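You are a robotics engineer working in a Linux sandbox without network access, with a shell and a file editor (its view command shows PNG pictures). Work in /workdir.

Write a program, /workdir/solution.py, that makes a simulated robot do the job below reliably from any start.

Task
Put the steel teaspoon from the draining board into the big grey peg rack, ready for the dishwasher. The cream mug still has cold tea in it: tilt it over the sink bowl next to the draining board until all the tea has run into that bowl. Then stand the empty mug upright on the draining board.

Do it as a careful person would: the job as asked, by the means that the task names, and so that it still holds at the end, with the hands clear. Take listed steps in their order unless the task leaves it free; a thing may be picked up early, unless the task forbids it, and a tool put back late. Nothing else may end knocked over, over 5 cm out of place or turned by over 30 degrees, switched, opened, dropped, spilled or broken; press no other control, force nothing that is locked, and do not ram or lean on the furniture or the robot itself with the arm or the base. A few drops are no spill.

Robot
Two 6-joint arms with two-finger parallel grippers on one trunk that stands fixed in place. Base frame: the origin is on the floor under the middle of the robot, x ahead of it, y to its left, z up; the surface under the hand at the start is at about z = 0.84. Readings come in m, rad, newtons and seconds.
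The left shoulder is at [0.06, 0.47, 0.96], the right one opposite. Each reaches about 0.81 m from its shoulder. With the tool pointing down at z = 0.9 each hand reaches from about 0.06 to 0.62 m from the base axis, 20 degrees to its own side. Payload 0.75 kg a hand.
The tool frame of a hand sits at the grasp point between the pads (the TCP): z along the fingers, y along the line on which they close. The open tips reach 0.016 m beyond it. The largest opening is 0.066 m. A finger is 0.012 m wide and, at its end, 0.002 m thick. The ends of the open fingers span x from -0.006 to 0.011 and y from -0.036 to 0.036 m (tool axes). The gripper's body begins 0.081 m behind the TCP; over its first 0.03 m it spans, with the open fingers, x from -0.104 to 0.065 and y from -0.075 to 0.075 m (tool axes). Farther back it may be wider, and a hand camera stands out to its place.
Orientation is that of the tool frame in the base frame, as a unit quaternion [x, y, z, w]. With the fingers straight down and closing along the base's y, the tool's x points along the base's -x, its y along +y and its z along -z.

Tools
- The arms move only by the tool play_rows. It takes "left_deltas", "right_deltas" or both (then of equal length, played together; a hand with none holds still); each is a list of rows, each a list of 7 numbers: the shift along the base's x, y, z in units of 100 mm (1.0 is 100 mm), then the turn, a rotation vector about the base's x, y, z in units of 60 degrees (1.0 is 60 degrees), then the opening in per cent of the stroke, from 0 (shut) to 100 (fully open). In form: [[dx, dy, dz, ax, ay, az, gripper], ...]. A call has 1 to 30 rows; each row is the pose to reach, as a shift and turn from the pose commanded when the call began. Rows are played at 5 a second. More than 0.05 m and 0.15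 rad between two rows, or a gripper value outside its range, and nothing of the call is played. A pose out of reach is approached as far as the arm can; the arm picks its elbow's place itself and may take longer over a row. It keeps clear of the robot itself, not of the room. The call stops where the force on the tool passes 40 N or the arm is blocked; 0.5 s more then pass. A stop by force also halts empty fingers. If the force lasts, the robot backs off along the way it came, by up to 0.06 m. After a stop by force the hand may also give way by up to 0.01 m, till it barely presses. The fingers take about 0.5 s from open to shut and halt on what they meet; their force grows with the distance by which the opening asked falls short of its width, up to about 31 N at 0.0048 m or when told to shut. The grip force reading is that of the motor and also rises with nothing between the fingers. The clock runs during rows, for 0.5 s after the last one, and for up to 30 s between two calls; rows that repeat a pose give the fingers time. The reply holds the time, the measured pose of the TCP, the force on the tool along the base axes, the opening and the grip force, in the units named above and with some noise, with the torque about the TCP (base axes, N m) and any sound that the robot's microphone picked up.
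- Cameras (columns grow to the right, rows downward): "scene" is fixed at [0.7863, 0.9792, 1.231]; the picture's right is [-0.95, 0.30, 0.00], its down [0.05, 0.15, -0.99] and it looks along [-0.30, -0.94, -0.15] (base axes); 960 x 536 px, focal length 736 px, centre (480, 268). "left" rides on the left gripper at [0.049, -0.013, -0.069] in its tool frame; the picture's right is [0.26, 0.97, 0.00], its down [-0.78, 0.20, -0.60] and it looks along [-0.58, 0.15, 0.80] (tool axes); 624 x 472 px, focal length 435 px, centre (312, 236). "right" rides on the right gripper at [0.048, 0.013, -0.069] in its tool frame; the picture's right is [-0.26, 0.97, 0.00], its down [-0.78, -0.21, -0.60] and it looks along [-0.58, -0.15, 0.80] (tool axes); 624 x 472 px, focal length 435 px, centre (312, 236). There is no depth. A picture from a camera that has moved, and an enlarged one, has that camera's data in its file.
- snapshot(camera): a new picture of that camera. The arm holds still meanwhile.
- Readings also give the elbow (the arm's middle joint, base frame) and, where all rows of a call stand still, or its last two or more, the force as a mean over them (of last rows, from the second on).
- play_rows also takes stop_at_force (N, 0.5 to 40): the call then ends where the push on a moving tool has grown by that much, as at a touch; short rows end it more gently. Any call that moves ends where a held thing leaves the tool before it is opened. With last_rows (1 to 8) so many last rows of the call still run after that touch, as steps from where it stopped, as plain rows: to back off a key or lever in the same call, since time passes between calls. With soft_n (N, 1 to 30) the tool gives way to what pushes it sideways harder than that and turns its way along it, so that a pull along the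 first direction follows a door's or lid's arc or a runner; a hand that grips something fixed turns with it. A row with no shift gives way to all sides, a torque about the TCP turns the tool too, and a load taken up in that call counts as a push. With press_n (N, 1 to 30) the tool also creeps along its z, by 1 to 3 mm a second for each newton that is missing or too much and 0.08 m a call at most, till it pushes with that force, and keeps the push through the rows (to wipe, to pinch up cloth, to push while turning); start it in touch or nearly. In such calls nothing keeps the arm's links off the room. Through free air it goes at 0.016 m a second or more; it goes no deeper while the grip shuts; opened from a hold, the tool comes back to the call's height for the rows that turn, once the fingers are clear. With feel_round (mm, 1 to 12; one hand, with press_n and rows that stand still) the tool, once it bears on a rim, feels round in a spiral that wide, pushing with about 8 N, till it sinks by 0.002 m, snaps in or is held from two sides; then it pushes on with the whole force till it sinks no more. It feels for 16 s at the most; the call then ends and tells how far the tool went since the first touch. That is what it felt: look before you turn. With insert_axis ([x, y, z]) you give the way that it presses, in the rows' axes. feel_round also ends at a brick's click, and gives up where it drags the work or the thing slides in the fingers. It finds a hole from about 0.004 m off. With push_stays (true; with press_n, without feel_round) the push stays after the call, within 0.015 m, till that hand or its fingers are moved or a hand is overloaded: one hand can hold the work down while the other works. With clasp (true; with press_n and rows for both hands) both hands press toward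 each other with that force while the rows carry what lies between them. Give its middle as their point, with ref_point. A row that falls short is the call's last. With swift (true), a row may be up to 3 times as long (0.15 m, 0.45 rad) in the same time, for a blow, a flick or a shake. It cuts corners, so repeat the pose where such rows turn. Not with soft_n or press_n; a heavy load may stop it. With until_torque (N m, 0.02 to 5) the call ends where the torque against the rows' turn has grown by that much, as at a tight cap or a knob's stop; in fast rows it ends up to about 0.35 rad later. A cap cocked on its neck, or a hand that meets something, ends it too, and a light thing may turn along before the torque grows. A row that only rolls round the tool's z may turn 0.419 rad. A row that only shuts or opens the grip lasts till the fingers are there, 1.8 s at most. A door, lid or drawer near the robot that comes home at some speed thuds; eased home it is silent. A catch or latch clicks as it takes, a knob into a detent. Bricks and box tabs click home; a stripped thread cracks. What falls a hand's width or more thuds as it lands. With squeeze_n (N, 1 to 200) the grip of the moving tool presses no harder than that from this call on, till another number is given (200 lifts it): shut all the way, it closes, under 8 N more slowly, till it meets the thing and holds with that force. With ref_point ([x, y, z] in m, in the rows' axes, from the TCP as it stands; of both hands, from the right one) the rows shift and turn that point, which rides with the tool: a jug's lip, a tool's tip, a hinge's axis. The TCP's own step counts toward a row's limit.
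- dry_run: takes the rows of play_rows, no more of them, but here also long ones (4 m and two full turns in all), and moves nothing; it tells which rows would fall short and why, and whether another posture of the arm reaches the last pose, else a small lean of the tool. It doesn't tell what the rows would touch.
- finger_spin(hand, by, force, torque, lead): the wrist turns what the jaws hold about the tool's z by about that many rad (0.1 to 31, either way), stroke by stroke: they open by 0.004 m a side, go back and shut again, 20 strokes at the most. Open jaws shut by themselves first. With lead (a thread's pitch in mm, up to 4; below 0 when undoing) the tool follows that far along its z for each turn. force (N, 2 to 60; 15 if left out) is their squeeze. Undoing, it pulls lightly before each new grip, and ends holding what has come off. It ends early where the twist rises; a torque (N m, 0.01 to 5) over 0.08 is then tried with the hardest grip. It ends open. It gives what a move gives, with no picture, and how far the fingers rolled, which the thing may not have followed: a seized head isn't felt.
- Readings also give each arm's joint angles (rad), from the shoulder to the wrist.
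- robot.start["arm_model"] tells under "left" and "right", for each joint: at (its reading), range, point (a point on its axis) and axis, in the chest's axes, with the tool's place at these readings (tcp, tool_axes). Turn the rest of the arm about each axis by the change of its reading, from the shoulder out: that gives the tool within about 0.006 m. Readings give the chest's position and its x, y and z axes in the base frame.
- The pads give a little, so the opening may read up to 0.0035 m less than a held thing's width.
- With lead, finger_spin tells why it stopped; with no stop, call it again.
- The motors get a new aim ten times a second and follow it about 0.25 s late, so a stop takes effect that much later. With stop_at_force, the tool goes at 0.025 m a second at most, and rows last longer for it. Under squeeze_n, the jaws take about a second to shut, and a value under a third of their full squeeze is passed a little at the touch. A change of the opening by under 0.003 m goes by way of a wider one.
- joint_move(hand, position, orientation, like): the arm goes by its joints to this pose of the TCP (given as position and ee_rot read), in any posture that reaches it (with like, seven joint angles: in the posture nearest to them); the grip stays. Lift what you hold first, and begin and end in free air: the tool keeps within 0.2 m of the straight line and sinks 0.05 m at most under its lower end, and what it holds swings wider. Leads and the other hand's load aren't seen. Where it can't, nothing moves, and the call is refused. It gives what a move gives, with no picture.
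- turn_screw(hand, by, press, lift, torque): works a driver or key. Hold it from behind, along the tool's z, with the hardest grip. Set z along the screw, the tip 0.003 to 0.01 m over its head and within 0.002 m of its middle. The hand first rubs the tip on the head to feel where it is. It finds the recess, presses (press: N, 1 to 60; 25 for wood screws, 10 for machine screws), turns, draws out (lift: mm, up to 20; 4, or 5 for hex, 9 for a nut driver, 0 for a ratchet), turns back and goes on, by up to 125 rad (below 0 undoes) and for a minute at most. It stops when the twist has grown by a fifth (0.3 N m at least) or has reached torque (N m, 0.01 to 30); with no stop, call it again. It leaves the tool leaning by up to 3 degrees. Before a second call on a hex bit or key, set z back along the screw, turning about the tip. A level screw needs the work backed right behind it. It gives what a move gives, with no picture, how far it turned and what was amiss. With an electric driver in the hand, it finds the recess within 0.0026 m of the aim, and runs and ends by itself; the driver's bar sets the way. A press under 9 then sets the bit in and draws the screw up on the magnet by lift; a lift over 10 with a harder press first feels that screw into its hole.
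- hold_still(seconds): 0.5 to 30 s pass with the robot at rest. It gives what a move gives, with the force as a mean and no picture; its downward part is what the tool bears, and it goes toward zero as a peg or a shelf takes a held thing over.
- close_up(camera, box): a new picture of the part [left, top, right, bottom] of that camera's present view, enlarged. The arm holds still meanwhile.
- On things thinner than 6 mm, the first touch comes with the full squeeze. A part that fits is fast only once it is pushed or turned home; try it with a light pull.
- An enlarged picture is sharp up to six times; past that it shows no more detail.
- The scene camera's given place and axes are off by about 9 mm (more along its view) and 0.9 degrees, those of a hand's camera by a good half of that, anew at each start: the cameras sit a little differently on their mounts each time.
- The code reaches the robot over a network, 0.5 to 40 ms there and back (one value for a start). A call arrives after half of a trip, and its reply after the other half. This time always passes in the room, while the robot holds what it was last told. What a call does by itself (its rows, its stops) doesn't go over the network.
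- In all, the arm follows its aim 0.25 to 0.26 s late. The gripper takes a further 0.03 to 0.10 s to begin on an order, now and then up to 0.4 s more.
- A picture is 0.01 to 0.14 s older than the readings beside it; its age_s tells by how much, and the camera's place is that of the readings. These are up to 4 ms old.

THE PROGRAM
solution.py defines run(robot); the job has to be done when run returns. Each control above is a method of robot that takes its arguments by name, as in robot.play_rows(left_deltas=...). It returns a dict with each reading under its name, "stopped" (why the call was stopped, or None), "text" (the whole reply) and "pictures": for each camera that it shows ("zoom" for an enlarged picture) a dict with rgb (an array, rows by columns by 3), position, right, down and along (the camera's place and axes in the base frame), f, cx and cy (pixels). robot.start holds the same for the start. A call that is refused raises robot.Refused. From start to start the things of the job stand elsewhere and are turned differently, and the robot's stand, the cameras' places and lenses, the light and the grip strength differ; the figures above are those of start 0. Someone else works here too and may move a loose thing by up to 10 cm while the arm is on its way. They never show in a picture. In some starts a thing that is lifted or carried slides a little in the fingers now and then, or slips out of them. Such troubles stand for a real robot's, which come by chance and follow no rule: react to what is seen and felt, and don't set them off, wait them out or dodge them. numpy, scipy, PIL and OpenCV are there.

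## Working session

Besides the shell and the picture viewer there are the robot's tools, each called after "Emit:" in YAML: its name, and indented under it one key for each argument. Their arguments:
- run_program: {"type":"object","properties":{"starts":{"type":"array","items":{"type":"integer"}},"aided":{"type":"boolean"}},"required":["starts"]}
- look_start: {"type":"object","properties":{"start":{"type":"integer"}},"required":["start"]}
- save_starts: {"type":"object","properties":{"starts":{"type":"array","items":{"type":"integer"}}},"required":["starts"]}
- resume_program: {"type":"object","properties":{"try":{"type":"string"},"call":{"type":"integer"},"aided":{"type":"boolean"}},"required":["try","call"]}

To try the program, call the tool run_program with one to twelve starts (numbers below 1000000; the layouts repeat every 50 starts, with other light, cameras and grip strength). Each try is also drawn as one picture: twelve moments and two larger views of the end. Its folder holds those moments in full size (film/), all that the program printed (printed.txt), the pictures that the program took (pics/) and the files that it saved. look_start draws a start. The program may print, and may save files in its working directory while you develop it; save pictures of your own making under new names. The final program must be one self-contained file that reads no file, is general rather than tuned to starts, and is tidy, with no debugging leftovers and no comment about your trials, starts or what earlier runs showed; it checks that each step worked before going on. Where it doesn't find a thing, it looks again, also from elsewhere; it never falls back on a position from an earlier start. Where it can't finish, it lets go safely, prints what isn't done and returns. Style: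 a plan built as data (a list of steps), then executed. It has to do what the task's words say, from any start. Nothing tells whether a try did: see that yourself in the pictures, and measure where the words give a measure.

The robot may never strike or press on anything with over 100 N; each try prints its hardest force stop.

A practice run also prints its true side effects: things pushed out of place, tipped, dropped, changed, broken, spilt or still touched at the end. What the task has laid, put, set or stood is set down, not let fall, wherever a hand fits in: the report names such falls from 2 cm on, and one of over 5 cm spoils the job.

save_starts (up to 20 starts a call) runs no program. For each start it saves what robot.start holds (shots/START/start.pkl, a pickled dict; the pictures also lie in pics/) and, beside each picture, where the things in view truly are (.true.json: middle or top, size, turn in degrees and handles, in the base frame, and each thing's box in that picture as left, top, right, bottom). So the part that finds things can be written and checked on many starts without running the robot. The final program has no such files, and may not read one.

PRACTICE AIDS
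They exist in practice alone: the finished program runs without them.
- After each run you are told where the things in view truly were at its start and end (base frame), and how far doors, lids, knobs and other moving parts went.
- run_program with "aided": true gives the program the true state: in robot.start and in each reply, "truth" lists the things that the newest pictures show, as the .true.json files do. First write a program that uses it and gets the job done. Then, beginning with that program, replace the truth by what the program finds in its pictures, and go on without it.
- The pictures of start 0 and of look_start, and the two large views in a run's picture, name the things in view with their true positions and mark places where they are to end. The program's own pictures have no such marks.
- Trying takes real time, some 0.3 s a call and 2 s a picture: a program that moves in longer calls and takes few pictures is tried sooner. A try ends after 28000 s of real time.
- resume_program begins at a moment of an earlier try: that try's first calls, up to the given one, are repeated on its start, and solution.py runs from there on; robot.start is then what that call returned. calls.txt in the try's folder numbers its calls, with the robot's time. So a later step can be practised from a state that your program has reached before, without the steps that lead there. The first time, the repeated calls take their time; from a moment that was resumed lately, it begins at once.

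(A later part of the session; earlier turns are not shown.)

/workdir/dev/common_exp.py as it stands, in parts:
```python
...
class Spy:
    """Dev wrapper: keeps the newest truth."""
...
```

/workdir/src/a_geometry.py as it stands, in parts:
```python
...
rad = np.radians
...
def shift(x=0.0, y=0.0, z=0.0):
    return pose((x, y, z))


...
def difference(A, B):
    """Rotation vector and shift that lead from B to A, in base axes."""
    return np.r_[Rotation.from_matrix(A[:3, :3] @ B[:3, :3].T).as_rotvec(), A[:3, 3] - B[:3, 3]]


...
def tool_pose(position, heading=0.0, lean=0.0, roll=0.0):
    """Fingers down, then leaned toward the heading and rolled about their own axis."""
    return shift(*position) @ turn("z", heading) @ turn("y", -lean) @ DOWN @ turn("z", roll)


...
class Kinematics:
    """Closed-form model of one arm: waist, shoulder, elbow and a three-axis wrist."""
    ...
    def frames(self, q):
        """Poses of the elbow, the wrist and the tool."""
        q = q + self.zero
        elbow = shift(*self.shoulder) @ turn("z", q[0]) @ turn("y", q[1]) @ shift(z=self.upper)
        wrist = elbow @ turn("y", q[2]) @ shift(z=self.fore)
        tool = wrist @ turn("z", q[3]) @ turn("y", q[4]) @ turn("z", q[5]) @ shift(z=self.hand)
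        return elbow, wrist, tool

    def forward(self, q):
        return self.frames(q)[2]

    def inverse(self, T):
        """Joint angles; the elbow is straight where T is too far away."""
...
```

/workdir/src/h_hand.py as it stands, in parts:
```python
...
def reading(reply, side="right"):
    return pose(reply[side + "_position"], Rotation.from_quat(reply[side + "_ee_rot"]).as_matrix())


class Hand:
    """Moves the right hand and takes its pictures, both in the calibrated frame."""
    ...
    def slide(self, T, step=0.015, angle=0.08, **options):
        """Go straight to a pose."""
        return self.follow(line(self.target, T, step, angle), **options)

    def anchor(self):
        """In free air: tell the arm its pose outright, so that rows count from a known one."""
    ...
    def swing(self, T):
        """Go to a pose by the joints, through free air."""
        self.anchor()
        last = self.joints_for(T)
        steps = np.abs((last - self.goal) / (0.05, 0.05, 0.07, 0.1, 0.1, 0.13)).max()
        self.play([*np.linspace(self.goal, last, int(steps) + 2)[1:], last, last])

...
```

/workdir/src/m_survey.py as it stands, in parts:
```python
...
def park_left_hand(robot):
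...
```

```bash
cd /workdir; cat src/k_planning.py; cat dev/e2.py dev/common_exp.py dev/build.sh dev/load.py
```

```text
# ---------------------------------------------------------------- choosing grasps and paths

SPOON_OPENING = 0.024
HOVER = 0.125  # how far above the spoon the fingers clear the rack and the mug
CARRY_HEIGHT = 0.025
POUR_ANGLES = rad([30, 50, 115])  # over the sink; well inside it; all the tea runs out

Pinch = namedtuple("Pinch", "tool opening frame side")


def lifted(T, height):
    return shift(z=height) @ T


def shortfall(value, wanted):
    return max(1 - value / wanted, 0) ** 2


def spoon_grasp(hand, scene):
    """The pinch of the spoon's handle that keeps clearest of the rack and the mug."""
    options = []
    for along, lean, tilt, roll in itertools.product(
            (-0.04, -0.03, -0.02), range(-35, 26, 10), range(-21, 22, 7), (0, np.pi)):
        T = (scene.spoon @ shift(along) @ turn("x", rad(tilt)) @ turn("y", rad(lean)) @ DOWN
             @ turn("z", roll) @ TIPS)
        T = lifted(T, BOARD_Z - apply(T, finger_points(SPOON_OPENING))[:, 2].min())
        if min(hand.slack(T), hand.slack(lifted(T, HOVER))) < 0.06:
            continue
        points = apply(T, hand_points(SPOON_OPENING))
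        room = min(distance_to_rack(points, scene.rack), distance_to_mug(points, scene.mug))
        cost = (12 * shortfall(room, 0.016) + (tilt / 15) ** 2 + ((lean + 15) / 25) ** 2
                + ((along + 0.035) / 0.02) ** 2 + 0.1 * (roll > 0))
        options.append((cost, room, T))
    if not options or min(options, key=first)[1] < 0.001:
        raise Trouble("no room to grasp the spoon")
    return min(options, key=first)[2]


def spoon_release(hand, scene, held, opening):
    """Where to let go: the spoon along a lane between the pegs, its bowl on the rack's floor."""
    level = pose(rotation=held[:3, :3].T) @ inv(TIPS)
    tilt = np.arcsin(level[2, 1]) * np.sign(level[1, 1])
    poses = []
    for pitch, offset in itertools.product(range(10, 41, 3), np.arange(-0.016, 0.017, 0.004)):
        T = turn("y", rad(pitch)) @ turn("x", -tilt) @ level @ TIPS
        T = shift(offset, 0, RACK_FLOOR - apply(T @ held, SPOON_POINTS)[:, 2].min()) @ T
        T = shift(*-apply(T @ inv(TIPS), (0, 0, 0))[:2] + (offset, 0)) @ T
        room = distance_in_rack(apply(shift(0.025, 0.025) @ T, finger_points(opening)))
        poses.append((pitch / 10 + 3 * shortfall(room, 0.004), T))
    local, options = min(poses, key=first)[1], []
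    cells = np.arange(-3.5, 4) * PEG_PITCH
    for x, y, yaw in itertools.product(cells[:4], cells[3:], np.arange(4) * np.pi / 2):
        T = flat(x, y, yaw) @ local
        inside = np.abs(apply(T @ held, SPOON_POINTS)[:, :2]).max() < LAST_PEG - 0.01
        T = scene.rack @ T
        if inside and min(hand.slack(T), hand.slack(lifted(T, 0.1))) > 0.15:
            way = np.abs(hand.joints_for(T) - hand.goal)
            options.append((way @ (2, 2, 2, 0.5, 0.5, 0.3), T))
    if not options:
        raise Trouble("no place in the rack is in reach")
    return min(options, key=first)[1]


@functools.lru_cache(64)
def rim_pinch(lean):
    """Place of the fingertips (along the rim, from the axis, height) and the gap they close to.

    A leaning finger spans a chord of the mug, so the more it leans, the less deep it goes.
    """
    outline = apply(tool_pose((0, 0, 0), 0, rad(lean)) @ TIPS, finger_points(0.0))
    outline[:, 2] -= outline[:, 2].min()
    for depth in np.arange(0.032, 0.008, -0.001):
        inside = outline[outline[:, 2] <= depth, 0]
        if np.ptp(inside) < 0.046:
            break
    inner = np.sqrt(MUG_INNER ** 2 - np.ptp(inside) ** 2 / 4)
    height = MUG_TOP - depth + FINGER[0, 1] * np.sin(rad(lean))
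    return -(inside.min() + inside.max()) / 2, (inner + MUG_OUTER) / 2, height, MUG_OUTER - inner


def mug_pinches(hand, scene):
    """Pinches of the mug's rim, best first; tool and frame are given in the mug's frame."""
    options = []
    for lean, heading, side, roll in itertools.product(
            range(0, 56, 5), range(0, 360, 10), (-1, 1), (0, np.pi)):
        along, radius, height, gap = rim_pinch(lean)
        frame, opening = turn("z", rad(heading)), round(gap + 0.018, 3)
        tool = frame @ tool_pose((along, side * radius, height), 0, rad(lean), roll) @ TIPS
        T = scene.mug @ tool
        slack = min(hand.slack(T), hand.slack(lifted(T, MUG_TOP - height + 0.025)))
        if slack < 0.04:
            continue
        points = apply(T, hand_points(opening))
        room = min(distance_to_rack(points, scene.rack), 2 * distance_to_mug(points, scene.mug))
        if room > 0.003:
            cost = 6 * shortfall(room, 0.014) + ((lean - 10) / 25) ** 2 + shortfall(slack, 0.3)
            options.append((cost, (lean, side, roll), Pinch(tool, opening, frame, side)))
    return sorted(options, key=first)


class Carrier:
    """Paths for the held mug. A state is (x, y, z, heading, tilt) of the lip opposite the fingers."""

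    def __init__(self, hand, scene, pinch):
        self.hand, self.scene, self.pinch = hand, scene, pinch
        self.lip = pinch.frame @ shift(0, -pinch.side * MUG_OUTER, MUG_TOP)
        self.grip = inv(self.lip) @ pinch.tool
        self.mug = apply(inv(pinch.tool), MUG_POINTS)
        self.points = np.r_[hand_points(pinch.opening)[::3], self.mug]

    def upright(self, mug, height=0.0):
        lip = mug @ self.lip
        return np.r_[lip[:3, 3] + height * UP, yaw_of(lip), 0]

    def tool(self, state):
        x, y, z, heading, tilt = state
        return flat(x, y, heading, z) @ turn("x", self.pinch.side * tilt) @ self.grip

    def path(self, a, b, step=(0.012, 0.012, 0.012, 0.08, 0.07)):
        """Tool poses from state to state; the mug stays near upright for as long as it can."""
        shares = np.linspace(0, 1, int(np.abs((b - a) / step).max()) + 2)
        states = a + np.outer(shares, b - a)
        if min(a[4], b[4]) == 0:
            states[:, 4] = states[:, 4] ** 2 / max(a[4], b[4], 1e-9)
        return [self.tool(state) for state in states]

    def slack(self, poses):
        """The least slack of the joints along a path; below 0 where a joint would jump."""
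        joints = np.array([self.hand.joints_for(T) for T in poses])
        if np.abs(np.diff(joints, axis=0)).max() > 0.7:
            return -1.0
        return min(self.hand.arm.slack(q) for q in joints)

    def room(self, poses):
        """The least distance of hand and mug from the rack and the counter along a path."""
        points = np.concatenate([apply(T, self.points) for T in poses])
        return min(distance_to_rack(points, self.scene.rack), points[:, 2].min() - BOARD_Z)

    def way(self, a, b):
        """A clear path between states, turning the way round that the wrist allows, or None."""
        nearest = a[3] + (b[3] - a[3] + np.pi) % (2 * np.pi) - np.pi
        for heading in (nearest, nearest - np.copysign(2 * np.pi, nearest - a[3])):
            poses = self.path(a, np.r_[b[:3], heading, b[4]])
            if self.slack(poses) > 0.01 and self.room(poses) > 0.003:
                return poses
        return None

    def through(self, states, *step):
        return [T for a, b in zip(states, states[1:]) for T in self.path(a, b, *step)]

    def pours(self):
        """Ways to tip the mug over the sink, best first, each as its cost and three states."""
        options, sink = [], self.scene.sink
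        for (x, y, inward), heading in itertools.product(
                [(0.12, 0.12, 0), (0.1, 0.1, 0), (0.1, 0.1, 0.03), (0.08, 0.08, 0.025)],
                rad(np.arange(0, 360, 15))):
            near, lip = apply(sink, [(x - inward, y - inward, 0), (x, y, 0)])[:, :2]
            for z in BOARD_Z + np.array([0.08, 0.11, 0.14, 0.17]):
                states = np.array([np.r_[near, max(z, MUG_TOP + 0.035), heading, POUR_ANGLES[0]],
                                   np.r_[lip, max(z, MUG_TOP + 0.01), heading, POUR_ANGLES[1]],
                                   np.r_[lip, z, heading, POUR_ANGLES[2]]])
                if any(self.hand.slack(self.tool(state)) < 0.06 for state in states):
                    break
                poses = self.through(states, (1, 1, 1, 1, 0.3))
                slack = self.slack(poses)
                if slack > 0.06 and self.room(poses) > 0.025:
                    options.append((2 * shortfall(slack, 0.4) + 8 * shortfall(y - inward, 0.13)
                                    + 8 * (z - BOARD_Z), states))
                    break
        return sorted(options, key=first)

    def plan_stand(self, start):
        """The way to just above a free place for the mug on the draining board, or None."""
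        options, here = [], self.hand.joints_for(self.tool(start))
        body = np.r_[hand_points(self.pinch.opening), self.mug]
        for x, inset, yaw in itertools.product(np.arange(0.08, 0.25, 0.04), (0.06, 0.052, 0.045),
                                               rad(np.arange(0, 360, 15))):
            mug = self.scene.sink @ flat(x, BOARD_END - inset, yaw)
            T = mug @ self.pinch.tool
            slack = min(self.hand.slack(T), self.hand.slack(lifted(T, 0.06)))
            room = slack > 0.06 and distance_to_rack(apply(T, body), self.scene.rack)
            if room > 0.004:
                way = np.abs(self.hand.joints_for(T) - here).sum()
                options.append((8 * shortfall(room, 0.025) + shortfall(slack, 0.4) - 20 * inset
                                + 0.1 * way, self.upright(mug, CARRY_HEIGHT)))
        for _, goal in sorted(options, key=first)[:30]:
            way = self.way(start, goal)
            if way:
                return way
        return None


def mug_grasp(hand, scene):
    """The best pinch with which the mug can also be emptied and set down."""
    pours, options = {}, []
    for cost, kind, pinch in mug_pinches(hand, scene):
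        if kind not in pours:
            pours[kind] = Carrier(hand, scene, pinch).pours()
        options += [(cost + more, pinch, states) for more, states in pours[kind][:4]]
    for _, pinch, states in sorted(options, key=first)[:60]:
        carrier = Carrier(hand, scene, pinch)
        if (carrier.way(carrier.upright(scene.mug, CARRY_HEIGHT), states[0])
                and carrier.plan_stand(states[0])):
            return pinch, states
    raise Trouble("no way to hold the mug for pouring")


def run(robot):
    spy = Spy(robot); hand = Hand(spy)
    try:
        park_left_hand(spy)
        rack = calibrate(hand)
        C = to_cal(spy, hand, rack); sc = NS(rack=rack, **true_things(spy, C))
        S, M = 'teaspoon', 'tea-stained mug'
        T = spoon_grasp(hand, sc)
        hand.swing(lifted(T, HOVER + 0.02)); hand.settle(lifted(T, HOVER)); tell(spy, hand, C, 'hover', S)
        hand.grip(SPOON_OPENING, 2)
        hand.slide(lifted(T, 0.015), stop_at_force=None) if False else hand.slide(lifted(T, 0.015))
        hand.settle(lifted(T, 0.015)); tell(spy, hand, C, 'low', S)
        free = hand.slide(lifted(T, -0.008), 0.002, stop_at_force=3)
        print('touch', not free, 'height over plan', round(1000 * (hand.tool[2, 3] - T[2, 3]), 1))
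        hand.grip(0, 6); tell(spy, hand, C, 'shut', S)
        held = inv(hand.tool) @ sc.spoon
        hand.slide(lifted(hand.target, 0.03), 0.008); tell(spy, hand, C, 'up3', S)
        hand.slide(lifted(T, HOVER + 0.02)); tell(spy, hand, C, 'up', S)
        R = spoon_release(hand, sc, held, 0.016)
        hand.swing(lifted(R, 0.11)); hand.settle(lifted(R, 0.075)); tell(spy, hand, C, 'over rack', S)
        hand.slide(lifted(R, 0.02), 0.008); hand.settle(lifted(R, 0.02))
        free = hand.slide(R, 0.003, stop_at_force=4); print('free', free); tell(spy, hand, C, 'in rack', S)
        hand.grip(0.016, 4); tell(spy, hand, C, 'let go', S)
        hand.slide(lifted(R, 0.14), 0.008); hand.grip(STROKE, 2)
        v = hand.look_at(apply(R @ held, (0, 0, 0.846)), 0.25, (0, 0)); keep(v, hand, 'racked', spoon=R @ held, rack=rack, truth=dict(spy.truth[S]), C=C)
        sc = NS(rack=rack, **true_things(spy, C))
        pinch, states = mug_grasp(hand, sc); T = sc.mug @ pinch.tool; car = Carrier(hand, sc, pinch)
        up = MUG_TOP + 0.025 - (T @ inv(TIPS))[2, 3]
        print('lean', np.degrees(np.arccos(-T[2, 2])).round(), 'side', pinch.side, 'expect', (apply(inv(pinch.tool), (0.019, 0, 0.887)) * 1000).round(0))
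        hand.swing(lifted(T, up)); hand.settle(lifted(T, up)); tell(spy, hand, C, 'hover', M)
        hand.grip(pinch.opening, 2)
        hand.slide(lifted(T, up - 0.015)); hand.settle(lifted(T, up - 0.015))
        free = hand.slide(T, 0.005, stop_at_force=5); hand.settle(T); tell(spy, hand, C, f'down {free}', M)
        hand.grip(0, 7); tell(spy, hand, C, 'shut', M)
        start = car.upright(sc.mug, CARRY_HEIGHT)
        hand.slide(car.tool(start), 0.005); tell(spy, hand, C, 'lifted', M)
        hand.follow(car.way(start, states[0])); tell(spy, hand, C, '30', M)
        hand.follow(car.path(*states[:2])); tell(spy, hand, C, '50', M)
        poses = car.path(*states[1:], (1, 1, 1, 1, rad(2)))
        hand.follow(poses[:14]); tell(spy, hand, C, '76', M)
        hand.follow(poses[14:]); hand.wait(10); tell(spy, hand, C, '115', M); print(hand.reply['text'][-200:])
        hand.follow(car.through(states[::-1])); way = car.plan_stand(states[0])
        hand.follow(way); hand.settle(way[-1]); tell(spy, hand, C, 'over board', M)
        free = hand.slide(lifted(way[-1], -CARRY_HEIGHT - 0.015), 0.002, stop_at_force=4); tell(spy, hand, C, f'set {free}', M)
        hand.grip(pinch.opening, 5); tell(spy, hand, C, 'open', M)
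        hand.slide(lifted(hand.target, up + 0.01), 0.008); hand.grip(STROKE, 2); tell(spy, hand, C, 'end', M)
        v = hand.look_at(apply(C, spy.truth[M]['centre']), 0.25, (0, 0)); keep(v, hand, 'empty', C=C, truth=dict(spy.truth[M]), rack=rack)
    except Trouble as e:
        print('TROUBLE', e)
    pickle.dump(dict(log=LOG), open('log.pkl', 'wb'))
import pickle, time
np.set_printoptions(suppress=True, linewidth=200)
LOG = []
class Spy:
    """Dev wrapper: keeps the newest truth."""
    def __init__(s, robot):
        s.r, s.start, s.Refused, s.truth = robot, robot.start, robot.Refused, {}
        s.take(robot.start)
    def take(s, rep):
        tr = rep.get('truth')
        if tr:
            for t in (tr['things'] if isinstance(tr, dict) else tr): s.truth.setdefault(t['name'], {}).update(t)
        return rep
    def __getattr__(s, name):
        f = getattr(s.r, name)
        return lambda **kw: s.take(f(**kw))
def to_cal(spy, hand, rack):
    r = spy.truth['grey peg rack']
    return rack @ inv(flat(*r['top'][:2], rad((r['yaw'] + 45) % 90 - 45)))
def true_things(spy, C):
    s, m = spy.truth['teaspoon'], spy.truth['tea-stained mug']
    return dict(spoon=C @ flat(*s['centre'][:2], rad(s['yaw'])), mug=C @ flat(*m['centre'][:2], rad(m['yaw'])) @ shift(x=-0.019),
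                sink=C @ flat(*spy.truth['right sink bowl']['centre'][:2]) @ shift(-0.256, -0.26), C=C)
def keep(view, hand, tag, **more):
    LOG.append(dict(tag=tag, jpg=cv2.imencode('.png', view.rgb)[1], T=view.T, given=view.given, f=view.f, centre=view.centre, tool=hand.tool, gap=hand.gap, joints=hand.joints, **more))
    return view

from types import SimpleNamespace as NS
def tell(spy, hand, C, tag, name, box=None):
    """scene + hand picture, and the thing's true pose in the tool's frame"""
    v = hand.look(); spy.truth.get(name, {}).pop('fresh', None)
    r = spy.snapshot(camera='scene'); tr = r['truth']; tr = tr['things'] if isinstance(tr, dict) else tr
    t = spy.truth[name]; c = apply(C, t['centre'])
    keep(v, hand, tag, truth=dict(t), C=C)
    p = r['pictures']['scene']; uv = View(p).project(hand.tool[:3, 3]); u, w = int(np.clip(uv[0], 120, 840)), int(np.clip(uv[1], 90, 446))
    spy.close_up(camera='scene', box=[u - 120, w - 90, u + 120, w + 90])
    print(tag, 't', hand.reply['time'], 'gap', hand.gap, 'in tool', (apply(inv(hand.tool), c) * 1000).round(0), 'at', c.round(3), 'yaw', t.get('yaw'), 'tilt', t.get('tilt'), t.get('foot_top_z'), 'miss', (difference(hand.tool, hand.target) * [57, 57, 57, 1e3, 1e3, 1e3]).round(1), 'F', hand.reply['right_contact_force'], [k for k in t if k not in ('name','centre','size','yaw','tilt','foot_top_z','handles','box')])
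#!/bin/bash
cd /workdir; cat src/[a-y]_*.py dev/common_exp.py dev/$1.py > solution.py; python3 -m py_compile solution.py
import glob, pickle, sys, json, time
exec(''.join(open(f).read() for f in sorted(glob.glob('/workdir/src/[a-y]_*.py'))))
sys.path.insert(0,'/workdir/dev'); from mont import mont; from lay import things
np.set_printoptions(suppress=True, linewidth=200)
def views(run, cam='right'):
    D=pickle.load(open(f'/workdir/runs/{run}/log.pkl','rb')); last=D['start']; out=[]
    for l in [D['start']]+D['log']:
        if 'right_position' in l: last=l
        if cam in l.get('pictures',{}):
            out.append(mkview(l,last,cam))
    return D['start'],out
def mkview(l,last,cam='right'):
    c=View(l['pictures'][cam]); c.q=np.array(last['right_joint angles'])[[0,1,3,4,5,6]]
    c.tool=pose(last['right_position'],Rotation.from_quat(last['right_ee_rot']).as_matrix()); c.tag=l.get('tag','start'); c.truth=l.get('truth'); c.gap=last['right_finger_gap']; c.reading=last
    return c
def picviews(run):
    s=int(run.split('start')[1]); R=type('R',(),dict(start=pickle.load(open(f'/workdir/shots/{s}/start.pkl','rb')))); h=Hand(R); out=[]
    for f in sorted(glob.glob(f'/workdir/runs/{run}/pics/*right.png'))[1:]:
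        j=json.load(open(f[:-3]+'json')); j=j.get('camera',j) if isinstance(j.get('camera'),dict) else j
        j['rgb']=cv2.imread(f)[...,::-1]; v=View(j); v.tool=v.given@inv(h.lens); v.hide_fingers(v.tool,0.066); v.tag=f[-13:-10]; v.q=h.arm.inverse(v.tool); out.append(v)
    return h,out
def logviews(run):
    D=pickle.load(open(f'/workdir/runs/{run}/log.pkl','rb')); out={}
    for l in D['log']:
        if 'jpg' not in l: continue
        v=View(dict(rgb=cv2.imdecode(l['jpg'],1),right=l['T'][:3,0],down=l['T'][:3,1],along=l['T'][:3,2],position=l['T'][:3,3],f=l['f'],cx=l['centre'][0]+.5,cy=l['centre'][1]+.5))
        v.hide_fingers(l['tool'],l['gap']); v.l=l; v.tag=l['tag']; out[l['tag']]=v
    return out
def truth_for(s,rack):
    t=things(s); r=t['grey peg rack']; y=(r['yaw']+45)%90-45; C=rack@inv(flat(*r['top'][:2],rad(y)))
    return dict(spoon=C@flat(*t['teaspoon']['centre'][:2],rad(t['teaspoon']['yaw'])),mug=C@flat(*t['tea-stained mug']['centre'][:2],rad(t['tea-stained mug']['yaw']))@shift(x=-0.019),sink=C@flat(*t['right sink bowl']['centre'][:2]))
def dataset(runs):
    out={}
    for run in runs:
        s=int(run.split('start')[1]); V=logviews(run); rack=next(iter(V.values())).l['rack']; out[s]=(V,rack,truth_for(s,rack))
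    return out
R9=[f'009_start{s}' for s in (0,1,2,3,4,5,6,7,9,13,16,34)]
def plan_(v,F,z,x0,x1,y0,y1,res):
    Y,X=np.meshgrid(np.arange(y1,y0,-res),np.arange(x0,x1,res),indexing='ij')
    uv=v.project(apply(F,np.stack([X,Y,np.full_like(X,z)],-1))).astype(np.float32)
    return cv2.remap(v.rgb[...,::-1].copy(),uv,None,cv2.INTER_CUBIC)
```

```bash
cd /workdir; cat runs/010_start0/printed.txt; cat runs/010_start0/calls.txt | tail -60; cat dev/mont.py dev/lay.py dev/e1.py
```

```text
calib [0.2 0.2 0.5 0.4 0.5 0.3 0.4] [ 0.   0.5 -0.2 -0.9 -2.6 -7.7] [-3.2  0.6  8. ]
hover t 41.7 gap 0.066 in tool [ -6.   1. 142.] at [ 0.398 -0.077  0.846] yaw 5.0 tilt 1 [0.838, 0.854] miss [-0.1  0.   0.1 -1.4 -0.7 -0.8] F [-2.6, -4.1, 1.8] []
low t 48.0 gap 0.0241 in tool [-32.   0.  38.] at [ 0.398 -0.077  0.846] yaw 5.0 tilt 1 [0.838, 0.854] miss [ 0.2 -0.2  0.2  0.2 -0.4  1. ] F [-2.3, -3.5, 2.4] []
touch True height over plan 11.9
shut t 51.4 gap 0.0 in tool [-35.   2.  35.] at [ 0.398 -0.077  0.846] yaw 5.0 tilt 1 [0.838, 0.854] miss [-0.6  0.4  0.  -0.9 -0.9  1.7] F [-6.9, -9.2, -2.0] []
up3 t 52.8 gap 0.0 in tool [-25.   3.  68.] at [ 0.398 -0.077  0.846] yaw 5.0 tilt 1 [0.838, 0.854] miss [-0.1 -0.1 -0.4 -0.3 -1.9  5.8] F [1.5, 0.5, -7.9] []
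up t 54.8 gap 0.0 in tool [  2.   3. 169.] at [ 0.398 -0.077  0.846] yaw 5.0 tilt 1 [0.838, 0.854] miss [-0.2 -0.2 -0.5 -0.5 -1.9  6.6] F [1.2, 0.7, -7.5] []
over rack t 62.2 gap 0.0 in tool [116. 214. 129.] at [ 0.398 -0.077  0.846] yaw 5.0 tilt 1 [0.838, 0.854] miss [-0.   0.4  0.1  0.1  0.2 -1.4] F [-16.9, -7.5, -5.6] []
free True
in rack t 67.6 gap 0.0 in tool [117. 214.  55.] at [ 0.398 -0.077  0.846] yaw 5.0 tilt 1 [0.838, 0.854] miss [-0.1 -0.  -0.2  0.9  0.5  1. ] F [1.4, 1.3, 6.4] []
let go t 69.2 gap 0.016 in tool [116. 213.  54.] at [ 0.398 -0.077  0.846] yaw 5.0 tilt 1 [0.838, 0.854] miss [ 0.   0.3 -0.2  0.3  0.9 -0.9] F [-5.0, -2.0, 3.0] []
lean 25.0 side 1 expect [  7. -30.  34.]
hover t 92.7 gap 0.066 in tool [ 30. -29.  84.] at [ 0.58  -0.077  0.887] yaw 75.0 tilt 0 [0.84, 0.935] miss [-0.  -0.2 -0.1  0.8 -1.2 -0.2] F [-11.2, -8.0, 0.4] []
down False t 110.7 gap 0.0289 in tool [  6. -31.  34.] at [ 0.58  -0.077  0.887] yaw 75.0 tilt 0 [0.84, 0.935] miss [-0.1  0.3 -0.2 -0.8 -0.5 -1. ] F [1.6, 1.8, 3.9] []
shut t 112.8 gap 0.0048 in tool [ -4. -29.  35.] at [ 0.583 -0.068  0.89 ] yaw 90.0 tilt 4 [0.839, 0.941] miss [-0.   0.2 -0.2 -0.3 -0.5 -1. ] F [1.4, 1.8, 5.3] []
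lifted t 114.6 gap 0.0048 in tool [ -2. -29.  35.] at [ 0.582 -0.068  0.912] yaw 89.0 tilt 3 [0.862, 0.963] miss [-0.1  0.8 -0.3 -0.4  0.6 -2.7] F [-11.4, -7.5, -10.4] []
TROUBLE stopped in row 17 (right hand): the force on the tool passed its limit at 40 N (the readings are from after the stop); the commanded pose is now the measured one
39 52.9 s close_up
40 54.8 s play_rows
41 54.8 s snapshot
42 54.8 s snapshot
43 54.9 s close_up
44 55.7 s joint_move
45 59.2 s play_rows
46 60.7 s play_rows
47 62.2 s play_rows
48 62.2 s snapshot
49 62.2 s snapshot
50 62.2 s close_up
51 64.2 s play_rows
52 65.7 s play_rows
53 67.6 s play_rows
54 67.6 s snapshot
55 67.7 s snapshot
56 67.7 s close_up
57 69.2 s play_rows
58 69.2 s snapshot
59 69.2 s snapshot
60 69.3 s close_up
61 73.4 s play_rows
62 74.8 s play_rows
63 78.1 s play_rows
64 78.1 s snapshot
65 85.2 s play_rows
66 86.7 s play_rows
67 88.2 s play_rows
68 89.7 s play_rows
69 91.2 s play_rows
70 92.7 s play_rows
71 92.7 s snapshot
72 92.7 s snapshot
73 92.8 s close_up
74 93.9 s play_rows
75 94.8 s play_rows
76 96.3 s play_rows
77 97.8 s play_rows
78 99.3 s play_rows
79 100.8 s play_rows
80 102.4 s play_rows
81 103.1 s play_rows
82 104.6 s play_rows
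83 106.1 s play_rows
84 107.6 s play_rows
85 109.2 s play_rows
86 110.7 s play_rows
87 110.7 s snapshot
88 110.7 s snapshot
89 110.7 s close_up
90 112.8 s play_rows
91 112.8 s snapshot
92 112.8 s snapshot
93 112.9 s close_up
94 114.6 s play_rows
95 114.6 s snapshot
96 114.6 s snapshot
97 114.6 s close_up
98 118.9 s play_rows
import sys, cv2, numpy as np
def mont(files, out, cols=3, w=640):
    ims=[]
    for f in files:
        im=cv2.imread(f) if isinstance(f,str) else f
        h=int(im.shape[0]*w/im.shape[1])
        im=cv2.resize(im,(w,h),interpolation=cv2.INTER_AREA)
        if isinstance(f,str): cv2.putText(im,f[-34:],(4,14),cv2.FONT_HERSHEY_SIMPLEX,0.45,(0,255,255),1)
        ims.append(im)
    H=max(i.shape[0] for i in ims)
    ims=[np.pad(i,((0,H-i.shape[0]),(0,0),(0,0))) for i in ims]
    while len(ims)%cols: ims.append(np.zeros_like(ims[0]))
    cv2.imwrite(out,np.vstack([np.hstack(ims[i:i+cols]) for i in range(0,len(ims),cols)]))
if __name__=='__main__':
    mont(sys.argv[4:],sys.argv[1],int(sys.argv[2]),int(sys.argv[3]))
import pickle, numpy as np, json, glob
def things(i):
    T={}
    for c in ('scene','right','left'):
        for t in json.load(open(f'shots/{i}/pics/000_{c}.true.json'))['things']:
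            T.setdefault(t['name'],{}).update(t)
    return T
if __name__=='__main__':
  names=set()
  for i in range(40):
    s=pickle.load(open(f'shots/{i}/start.pkl','rb'))
    T=things(i); names|=set(T)
    sp,m,r,b=T['teaspoon'],T['tea-stained mug'],T['grey peg rack'],T['right sink bowl']
    h=np.array(m['handles'][0][:2]);c=np.array(m['centre'][:2]);u=np.array([np.cos(np.radians(m['yaw'])),np.sin(np.radians(m['yaw']))])
    ax=c-0.019*u
    print(i,'sink',b['centre'][:2],'rack',r['top'][:2],r['yaw'],'spoon',sp['centre'][:2],sp['yaw'],'mug',ax.round(3),m['yaw'],'gap rack %.3f'%(ax[1]-r['top'][1]-.25),'cam',s['pictures']['scene']['position'].round(2), 'L',np.round(s['left_position'],2))
  print(names)
def run(robot):
    spy = Spy(robot); hand = Hand(spy)
    park_left_hand(spy)
    rack = calibrate(hand)
    C = to_cal(spy, hand, rack)
    at = lambda x, y, z: apply(rack, (x - RACK_HALF, y + RACK_HALF, z))
    def shot(tag, p, d, *slope):
        v = hand.look_at(p, d, slope); keep(v, hand, tag, rack=rack, **true_things(spy, C))
    shot('B', at(0.05, 0.10, 0.845), 0.30, 0, 0)
    shot('C', at(0.08, 0.17, 0.84), 0.32, 0, 0.6)
    shot('A', at(0.10, 0.09, 0.845), 0.36, 0.6, 0)
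    t = true_things(spy, C); sp = t['spoon'][:3, 3] + 0.846 * UP; m = t['mug'][:3, 3] + 0.9 * UP
    shot('S1', sp, 0.24, 0.4, -0.2)
    shot('S2', sp, 0.24, -0.3, -0.3)
    shot('S3', sp, 0.24, 0, 0.3)
    shot('M1', m, 0.22, 0.6, 0.2)
    shot('M2', m, 0.22, 0, 0)
    pickle.dump(dict(log=LOG, sightings=hand.sightings, offsets=hand.offsets, mount=hand.mount, stand=hand.stand), open('log.pkl', 'wb'))
```

View /workdir/runs/010_start0/film.png

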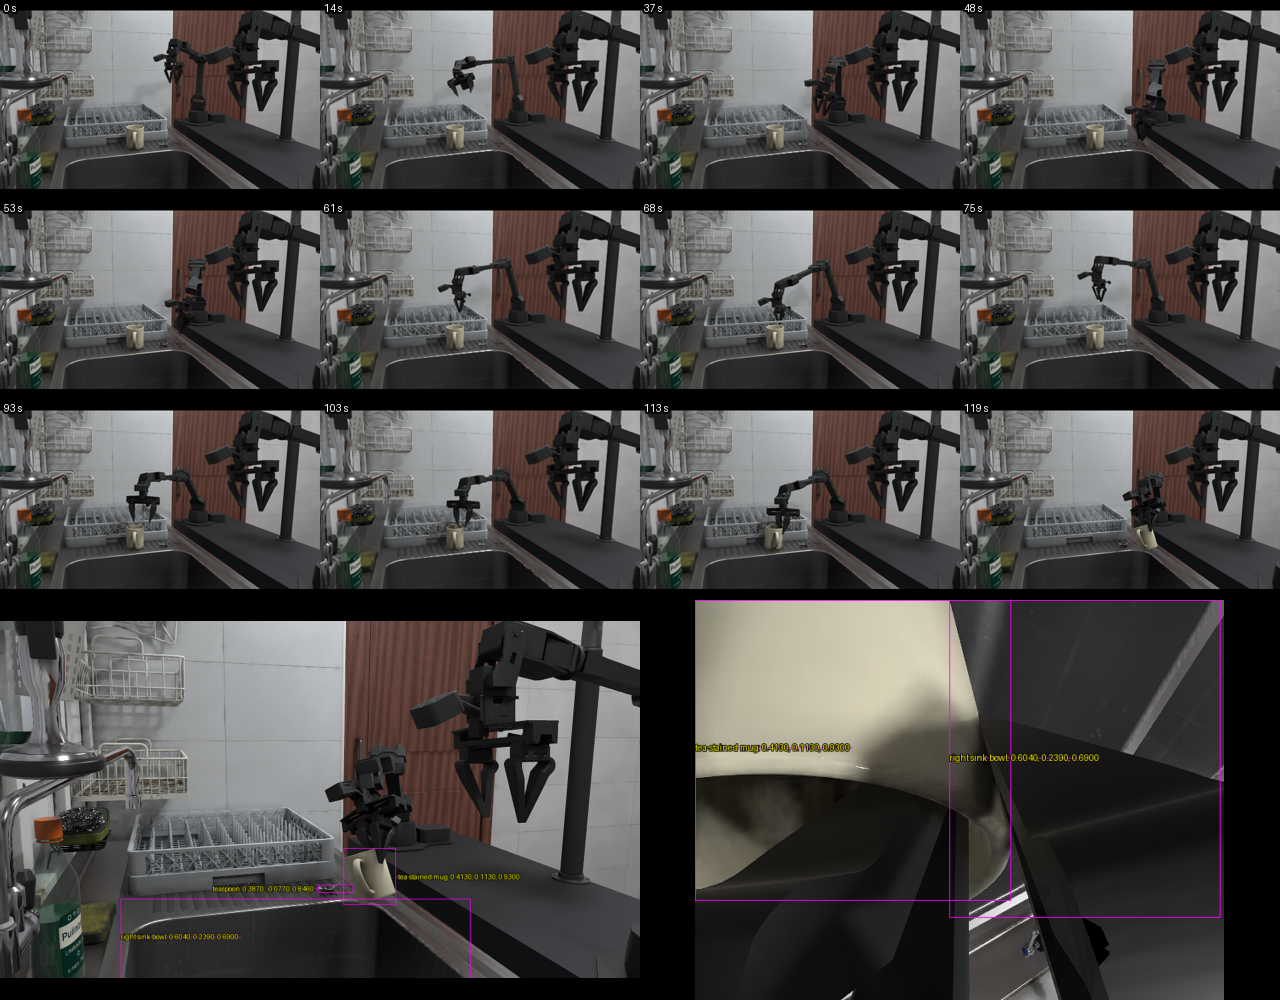

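```bash
cd /workdir; cat > dev/t21.py <<'E'
exec(open('/workdir/dev/load.py').read())
def jac(arm,q):
    T=arm.forward(q); J=[]
    for k in range(6):
        d=np.zeros(6); d[k]=1e-5; x=difference(arm.forward(q+d),T)/1e-5; J.append(np.r_[x[3:],x[:3]])
    return np.array(J).T
for run in ['004_start0','004_start1','004_start9','006_start0']:
    D=pickle.load(open(f'runs/{run}/log.pkl','rb')); arm=Kinematics(D['start'],'right'); out=[]
    for l in D['log']:
        if 'right_contact_force' in l:
            q=arm.inverse(reading(l)); w=np.r_[l['right_contact_force'],l['right_wrist_torque']]
            out.append(np.r_[jac(arm,q).T@w, q[2]+arm.zero[2], np.linalg.norm(w[:3])])
    out=np.array(out); print(run,len(out)); print(np.percentile(out,[0,5,50,95,100],axis=0).round(2))
print(arm.upper,arm.fore,arm.hand,arm.shoulder,arm.limits,arm.zero)
E
python3 dev/t21.py
```

```text
004_start0 22
[[-0.55 -2.3  -5.51 -0.53 -4.1  -0.09  0.51  2.73]
 [-0.4  -1.81 -5.2  -0.25 -3.25 -0.06  0.62  4.81]
 [-0.    0.28  0.91 -0.01  0.75 -0.    1.42 12.31]
 [ 0.66  2.43  5.57  0.35  4.47  0.07  1.76 26.85]
 [ 0.82  3.37  6.42  0.4   4.59  0.08  1.76 27.61]]
004_start1 22
[[-0.46 -2.31 -4.81 -0.31 -3.38 -0.1   0.5   2.46]
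 [-0.4  -1.33 -4.7  -0.25 -3.05 -0.09  0.62  4.19]
 [ 0.07  0.49  1.76  0.01  1.49  0.01  1.41 14.04]
 [ 0.45  1.24  4.95  0.25  3.4   0.03  1.76 19.64]
 [ 0.53  2.89  6.08  0.25  4.48  0.05  1.76 26.27]]
004_start9 22
[[-0.66 -1.47 -5.09 -0.41 -3.94 -0.08  0.51  2.05]
 [-0.41 -1.3  -4.87 -0.32 -3.25 -0.07  0.62  2.45]
 [-0.01  0.14  0.3   0.01  0.98 -0.    1.41 14.11]
 [ 0.47  2.64  5.74  0.36  4.45  0.07  1.76 26.06]
 [ 0.77  2.9   6.09  0.36  4.59  0.09  1.76 27.94]]
006_start0 26
[[-1.65 -2.37 -6.29 -0.38 -5.18 -0.11  0.08  2.66]
 [-0.68 -1.57 -5.89 -0.28 -4.54 -0.09  0.42  4.45]
 [-0.   -0.08 -0.73 -0.03 -0.11  0.03  0.93 15.74]
 [ 0.92  3.    5.8   0.29  4.07  0.1   1.68 27.59]
 [ 1.09  3.79  5.84  0.34  4.51  0.11  1.76 28.27]]
0.3059050506284589 0.3000244323384347 0.19970663484221046 [ 0.0599 -0.4701  0.9601] [[-3.05433  3.05433]
 [-1.81514  1.22173]
 [ 0.03491  3.10669]
 [-3.05433  3.05433]
 [-1.8326   2.19911]
 [-3.05433  3.05433]] [ 0.          0.19598833 -0.19581162  0.          0.          0.        ]
```

```bash
cd /workdir; cat > dev/t21.py <<'E'
exec(open('/workdir/dev/load.py').read())
def jac(arm,q,i):
    T=arm.frames(q)[i]; J=[]
    for k in range(6):
        d=np.zeros(6); d[k]=1e-5; x=difference(arm.frames(q+d)[i],T)/1e-5; J.append(np.r_[x[3:],x[:3]])
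    return np.array(J).T
for run in ['004_start0','006_start0']:
    D=pickle.load(open(f'runs/{run}/log.pkl','rb')); arm=Kinematics(D['start'],'right'); out=[]
    for l in D['log']:
        if 'right_contact_force' in l:
            q=arm.inverse(reading(l)); w=np.r_[l['right_contact_force'],l['right_wrist_torque']]
            out.append(np.r_[jac(arm,q,1)[:3,:3].T@w[:3], jac(arm,q,2)[:3].T@w[:3], q[2]+arm.zero[2], np.linalg.norm(w[:3]), w[3:]])
    out=np.array(out); print(run,len(out)); print(out.round(2))
E
python3 dev/t21.py
```

```text
004_start0 22
[[ 0.12  2.78 -1.1   0.1   0.33 -3.55  0.09 -2.45  0.    1.42 13.9   0.   -0.34 -0.05]
 [ 0.22 -1.85  0.75  0.29 -0.21  2.38  0.09  1.63  0.    1.41  9.35 -0.14  0.22 -0.01]
 [-0.31 -1.67  0.62 -0.31 -0.03  2.27 -0.17  1.64  0.    1.34  8.48 -0.23  0.29  0.04]
 [-0.36 -1.61  1.08 -0.36  0.38  3.07 -0.19  1.99  0.    1.34 10.58 -0.03 -0.07  0.03]
 [ 0.39  2.27 -1.69  0.34 -0.47 -4.43  0.24 -2.74  0.    1.48 14.72 -0.04  0.4   0.  ]
 [-0.15 -2.08  1.05 -0.22  2.87  6.   -0.05  4.95  0.    0.51 27.61  0.16 -0.36  0.05]
 [ 0.9   3.   -1.41  0.83 -1.4  -5.81  0.39 -4.4   0.    0.84 24.12  0.07  0.29 -0.01]
 [-0.26  2.73 -1.99  0.07 -0.91 -5.63 -0.27 -3.65  0.    1.36 18.4   0.03  0.39 -0.01]
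 [-0.35  2.9  -0.09 -0.2   1.16 -1.83 -0.17 -1.74  0.    1.43  9.96  0.08  0.1   0.01]
 [ 0.7  -1.18  2.16  0.69  1.88  5.23  0.42  3.06  0.    1.24 15.83 -0.02 -0.42 -0.03]
 [-0.13 -1.29  2.14 -0.27  1.96  5.39  0.    3.25  0.    1.15 17.01  0.13 -0.37 -0.04]
 [-0.38  2.   -2.01 -0.02 -0.69 -4.7  -0.53 -2.71  0.    1.74 13.92 -0.21  0.39 -0.04]
 [-0.2  -1.75 -1.14 -0.32 -1.89 -1.27 -0.18 -0.11  0.    1.76  4.75 -0.28  0.29 -0.08]
 [-0.41 -0.83 -0.61 -0.59 -0.96 -0.74 -0.24 -0.09  0.    1.76  2.73  0.09 -0.01  0.04]
 [ 0.4  -1.14  1.36  0.4   0.55  3.05  0.28  1.67  0.    1.76  8.83 -0.07  0.02 -0.03]
 [-0.13 -1.45  1.21 -0.13  0.39  3.05 -0.08  1.84  0.    1.58  9.54  0.08  0.01  0.05]
 [-0.47 -1.57  1.95 -0.49  1.69  5.21 -0.23  3.25  0.    0.97 19.59  0.38 -0.11  0.09]
 [ 0.55 -2.15 -1.85  0.56 -2.68 -2.39  0.23 -0.53  0.    1.02  6.85 -0.21  0.34  0.01]
 [ 0.52 -1.22  1.83  0.43  3.74  6.79  0.22  4.96  0.    0.61 27.    0.33 -0.19  0.05]
 [ 0.34  3.06 -0.84  0.3   0.63 -3.27  0.26 -2.43  0.    1.5  13.34 -0.22 -0.35 -0.08]
 [-0.44 -0.77  1.83 -0.43  0.8   3.39 -0.33  1.56  0.    1.44 11.29  0.22 -0.36  0.06]
 [ 0.33 -2.17 -1.74  0.33 -2.27 -1.83  0.17 -0.1   0.    1.43  5.88 -0.04  0.44 -0.05]]
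006_start0 26
[[ 0.31 -0.53 -1.06  0.31 -0.97 -1.5   0.18 -0.44  0.    1.23  4.76 -0.24  0.22 -0.06]
 [ 0.15  0.03 -0.88  0.15 -0.66 -1.58  0.09 -0.69  0.    1.23  5.19 -0.23  0.17 -0.01]
 [ 0.09 -0.1  -0.51  0.09 -0.42 -0.83  0.06 -0.32  0.    1.23  2.66 -0.22  0.11 -0.06]
 [ 0.32  2.18 -1.71  0.31 -0.24 -4.14  0.23 -2.42  0.    1.43 14.88 -0.17  0.31 -0.06]
 [-0.36 -2.27  1.18 -0.37  0.24  3.69 -0.19  2.51  0.    1.34 13.14 -0.06  0.39  0.05]
 [ 0.51  3.   -1.24  0.47  0.11 -4.13  0.3  -2.89  0.    1.47 15.03 -0.09 -0.25 -0.04]
 [-0.75 -1.68  1.31 -0.81  3.25  6.24 -0.28  4.92  0.    0.52 27.8   0.19 -0.37  0.07]
 [ 0.03  2.28 -1.94  0.54 -0.53 -4.75 -0.23 -2.85  0.    1.75 14.39 -0.1   0.44 -0.09]
 [-0.21 -1.55 -1.11 -0.33 -1.75 -1.31 -0.19 -0.18  0.    1.76  4.35 -0.35  0.31 -0.02]
 [-0.51 -1.54  1.72 -0.21  2.97  6.23 -0.28  4.53  0.    0.62 26.95  0.28 -0.28 -0.08]
 [-0.28 -1.1   1.7  -0.01  2.91  5.7  -0.19  4.02  0.    0.62 24.29  0.3  -0.26 -0.07]
 [ 0.1  -2.07 -1.85 -0.02 -2.79 -2.57  0.2  -0.73  0.    0.9   7.3  -0.41  0.16  0.02]
 [ 0.21 -1.33  1.87  0.78  2.92  6.12 -0.08  4.3   0.    0.7  24.4   0.25 -0.33 -0.07]
 [-0.14  3.45 -1.47 -0.19 -0.8  -5.73 -0.04 -4.25  0.    1.07 21.56 -0.2   0.33 -0.02]
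 [ 0.1   3.88  2.19  0.1   3.48  1.79  0.02 -0.4   0.    0.96  7.48  0.37 -0.23 -0.03]
 [-0.41 -2.24 -0.11 -0.46  1.25  3.38 -0.15  3.49  0.    0.39 17.67 -0.01 -0.1  -0.01]
 [-0.44 -2.27 -1.01 -0.46 -0.19  1.07 -0.16  2.08  0.    0.08 10.47  0.29 -0.17  0.  ]
 [-0.77  3.98 -1.13 -0.24 -1.61 -6.71 -0.36 -5.61  0.    0.77 28.27 -0.29  0.33 -0.07]
 [-0.38  3.09 -1.32  0.13 -2.03 -6.44 -0.23 -5.14  0.    0.77 25.77 -0.23  0.3  -0.13]
 [ 1.02 -2.12  0.7   1.17  0.91  3.73  0.34  3.02  0.    0.72 16.84 -0.4   0.2  -0.08]
 [ 0.72 -2.92  0.19  0.82 -0.15  2.96  0.23  2.76  0.    0.72 16.18 -0.39  0.19 -0.06]
 [ 0.15  2.79 -1.09  0.33 -1.14 -5.02  0.02 -3.93  0.    0.79 21.82 -0.12  0.32 -0.04]
 [ 0.75  2.94 -0.83  1.04 -0.67 -4.44  0.21 -3.62  0.    0.79 20.39 -0.1   0.32 -0.07]
 [ 0.04  3.01 -1.71 -0.49 -0.18 -4.9   0.19 -3.22  0.    1.47 17.1  -0.31  0.29  0.14]
 [-0.11  3.71  2.44 -0.16  4.17  2.9  -0.3   0.43  0.    1.45  8.75  0.23 -0.3  -0.05]
 [-0.48 -2.54  1.53 -1.52 -0.26  3.81  0.2   2.49  0.    1.4  15.3  -0.11  0.18 -0.13]]
```

```bash
cd /workdir; cat > dev/e3.py <<'E'
def run(robot):
    spy = Spy(robot); hand = Hand(spy); park_left_hand(spy); out = []
    def at(bend, z=0.2):
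        d = np.sqrt(hand.arm.upper ** 2 + hand.arm.fore ** 2 + 2 * hand.arm.upper * hand.arm.fore * np.cos(bend))
        r = np.sqrt(d * d - z * z); b = rad(55)
        w = hand.arm.shoulder + (r * np.cos(b), r * np.sin(b), z)
        return tool_pose(w, b, rad(40)) @ shift(z=hand.arm.hand)
    hand.swing(at(1.1)); stops = []
    def go(T, tag, step):
        try: hand.slide(T, step)
        except Trouble as e:
            stops.append((tag, round(hand.joints[2] + hand.arm.zero[2], 2), round(np.linalg.norm(hand.reply['right_contact_force'])))); hand.anchor()
        out.append(dict(tag=tag, aim=hand.arm.inverse(hand.aim), q=hand.joints, F=hand.reply['right_contact_force'], M=hand.reply['right_wrist_torque'], text=hand.reply['stopped']))
    bends = [1.0, 0.9, 0.8, 0.7, 0.6, 0.5, 0.4, 0.3, 0.2]
    for b in bends: go(at(b), 'out', 0.004)
    for b in bends[-2::-1]: go(at(b), 'in', 0.004)
    for step in (0.004, 0.012, 0.025):
        go(at(0.2), f'out{step}', step); go(at(1.1), f'in{step}', step)
    print([round(np.linalg.norm(o['F'])) for o in out], stops)
    pickle.dump(dict(log=out), open('log.pkl', 'wb'))
E
dev/build.sh e3
```

```text
(no output)
```

Emit:
run_program:
  starts: [0,1,2,3]
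  aided: true

```text
start 0: the program ran to its end; ended at 40 s after 25 calls; force stops 0; side effects: none; picture: runs/011_start0/film.png
truly, at the start (base frame, m): teaspoon middle [0.387, -0.077, 0.846], turned 5.0 degrees; grey peg rack top [0.624, -0.416, 0.852], turned -90.0 degrees; tea-stained mug middle [0.569, -0.076, 0.887], turned 75.0 degrees; right sink bowl middle [0.604, 0.239, 0.69], turned -90.0 degrees; draining board top [0.59, -0.35, 0.84], turned -90.0 degrees; grey peg rack middle [0.624, -0.416, 0.891], turned -90.0 degrees
truly, at the end (base frame, m): teaspoon middle [0.387, -0.077, 0.846], turned 5.0 degrees; tea-stained mug middle [0.569, -0.076, 0.887], turned 75.0 degrees; right sink bowl middle [0.604, 0.239, 0.69], turned -90.0 degrees
[20, 22, 23, 26, 27, 29, 31, 31, 29, 37, 38, 34, 34, 31, 28, 26, 25, 29, 23, 26, 23, 25, 21] []

start 1: the program ran to its end; ended at 40 s after 25 calls; force stops 0; side effects: none; picture: runs/011_start1/film.png
truly, at the start (base frame, m): teaspoon middle [0.355, -0.076, 0.845], turned 73.0 degrees; grey peg rack top [0.566, -0.416, 0.852], turned -90.0 degrees; tea-stained mug middle [0.58, -0.079, 0.887], turned -39.0 degrees; right sink bowl middle [0.604, 0.239, 0.69], turned -90.0 degrees; draining board top [0.59, -0.35, 0.84], turned -90.0 degrees; grey peg rack middle [0.566, -0.416, 0.891], turned -90.0 degrees
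truly, at the end (base frame, m): teaspoon middle [0.355, -0.076, 0.845], turned 73.0 degrees; tea-stained mug middle [0.58, -0.079, 0.887], turned -39.0 degrees; right sink bowl middle [0.604, 0.239, 0.69], turned -90.0 degrees
[20, 22, 24, 27, 28, 30, 31, 31, 30, 35, 37, 36, 35, 31, 29, 28, 25, 28, 24, 27, 23, 27, 23] []

start 2: the program ran to its end; ended at 40 s after 25 calls; force stops 0; side effects: none; picture: runs/011_start2/film.png
truly, at the start (base frame, m): teaspoon middle [0.33, -0.082, 0.846], turned -68.0 degrees; grey peg rack top [0.556, -0.416, 0.852], turned -90.0 degrees; tea-stained mug middle [0.54, -0.094, 0.887], turned 92.0 degrees; right sink bowl middle [0.554, 0.239, 0.69], turned -90.0 degrees; draining board top [0.54, -0.35, 0.84], turned -90.0 degrees; grey peg rack middle [0.556, -0.416, 0.891], turned -90.0 degrees
truly, at the end (base frame, m): teaspoon middle [0.33, -0.082, 0.846], turned -68.0 degrees; grey peg rack top [0.556, -0.416, 0.852], turned -90.0 degrees; tea-stained mug middle [0.54, -0.094, 0.887], turned 92.0 degrees; right sink bowl middle [0.554, 0.239, 0.69], turned -90.0 degrees
[21, 23, 25, 26, 28, 31, 32, 31, 29, 36, 36, 36, 34, 31, 29, 26, 24, 27, 24, 29, 22, 26, 21] []

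start 3: the program ran to its end; ended at 43 s after 27 calls; force stops 2, the hardest at 40 N; side effects: none; picture: runs/011_start3/film.png
truly, at the start (base frame, m): teaspoon middle [0.436, -0.082, 0.846], turned 2.0 degrees; grey peg rack top [0.679, -0.366, 0.852], turned -90.0 degrees; tea-stained mug middle [0.592, -0.049, 0.887], turned 164.0 degrees; right sink bowl middle [0.654, 0.289, 0.69], turned -90.0 degrees; draining board top [0.64, -0.3, 0.84], turned -90.0 degrees
truly, at the end (base frame, m): teaspoon middle [0.436, -0.082, 0.846], turned 2.0 degrees; tea-stained mug middle [0.592, -0.049, 0.887], turned 164.0 degrees; right sink bowl middle [0.654, 0.289, 0.69], turned -90.0 degrees
[24, 26, 27, 30, 32, 34, 36, 36, 32, 39, 6, 3, 36, 32, 30, 29, 25, 31, 24, 32, 23, 29, 23] [('in', np.float64(0.39), 32), ('in', np.float64(0.44), 6)]
```

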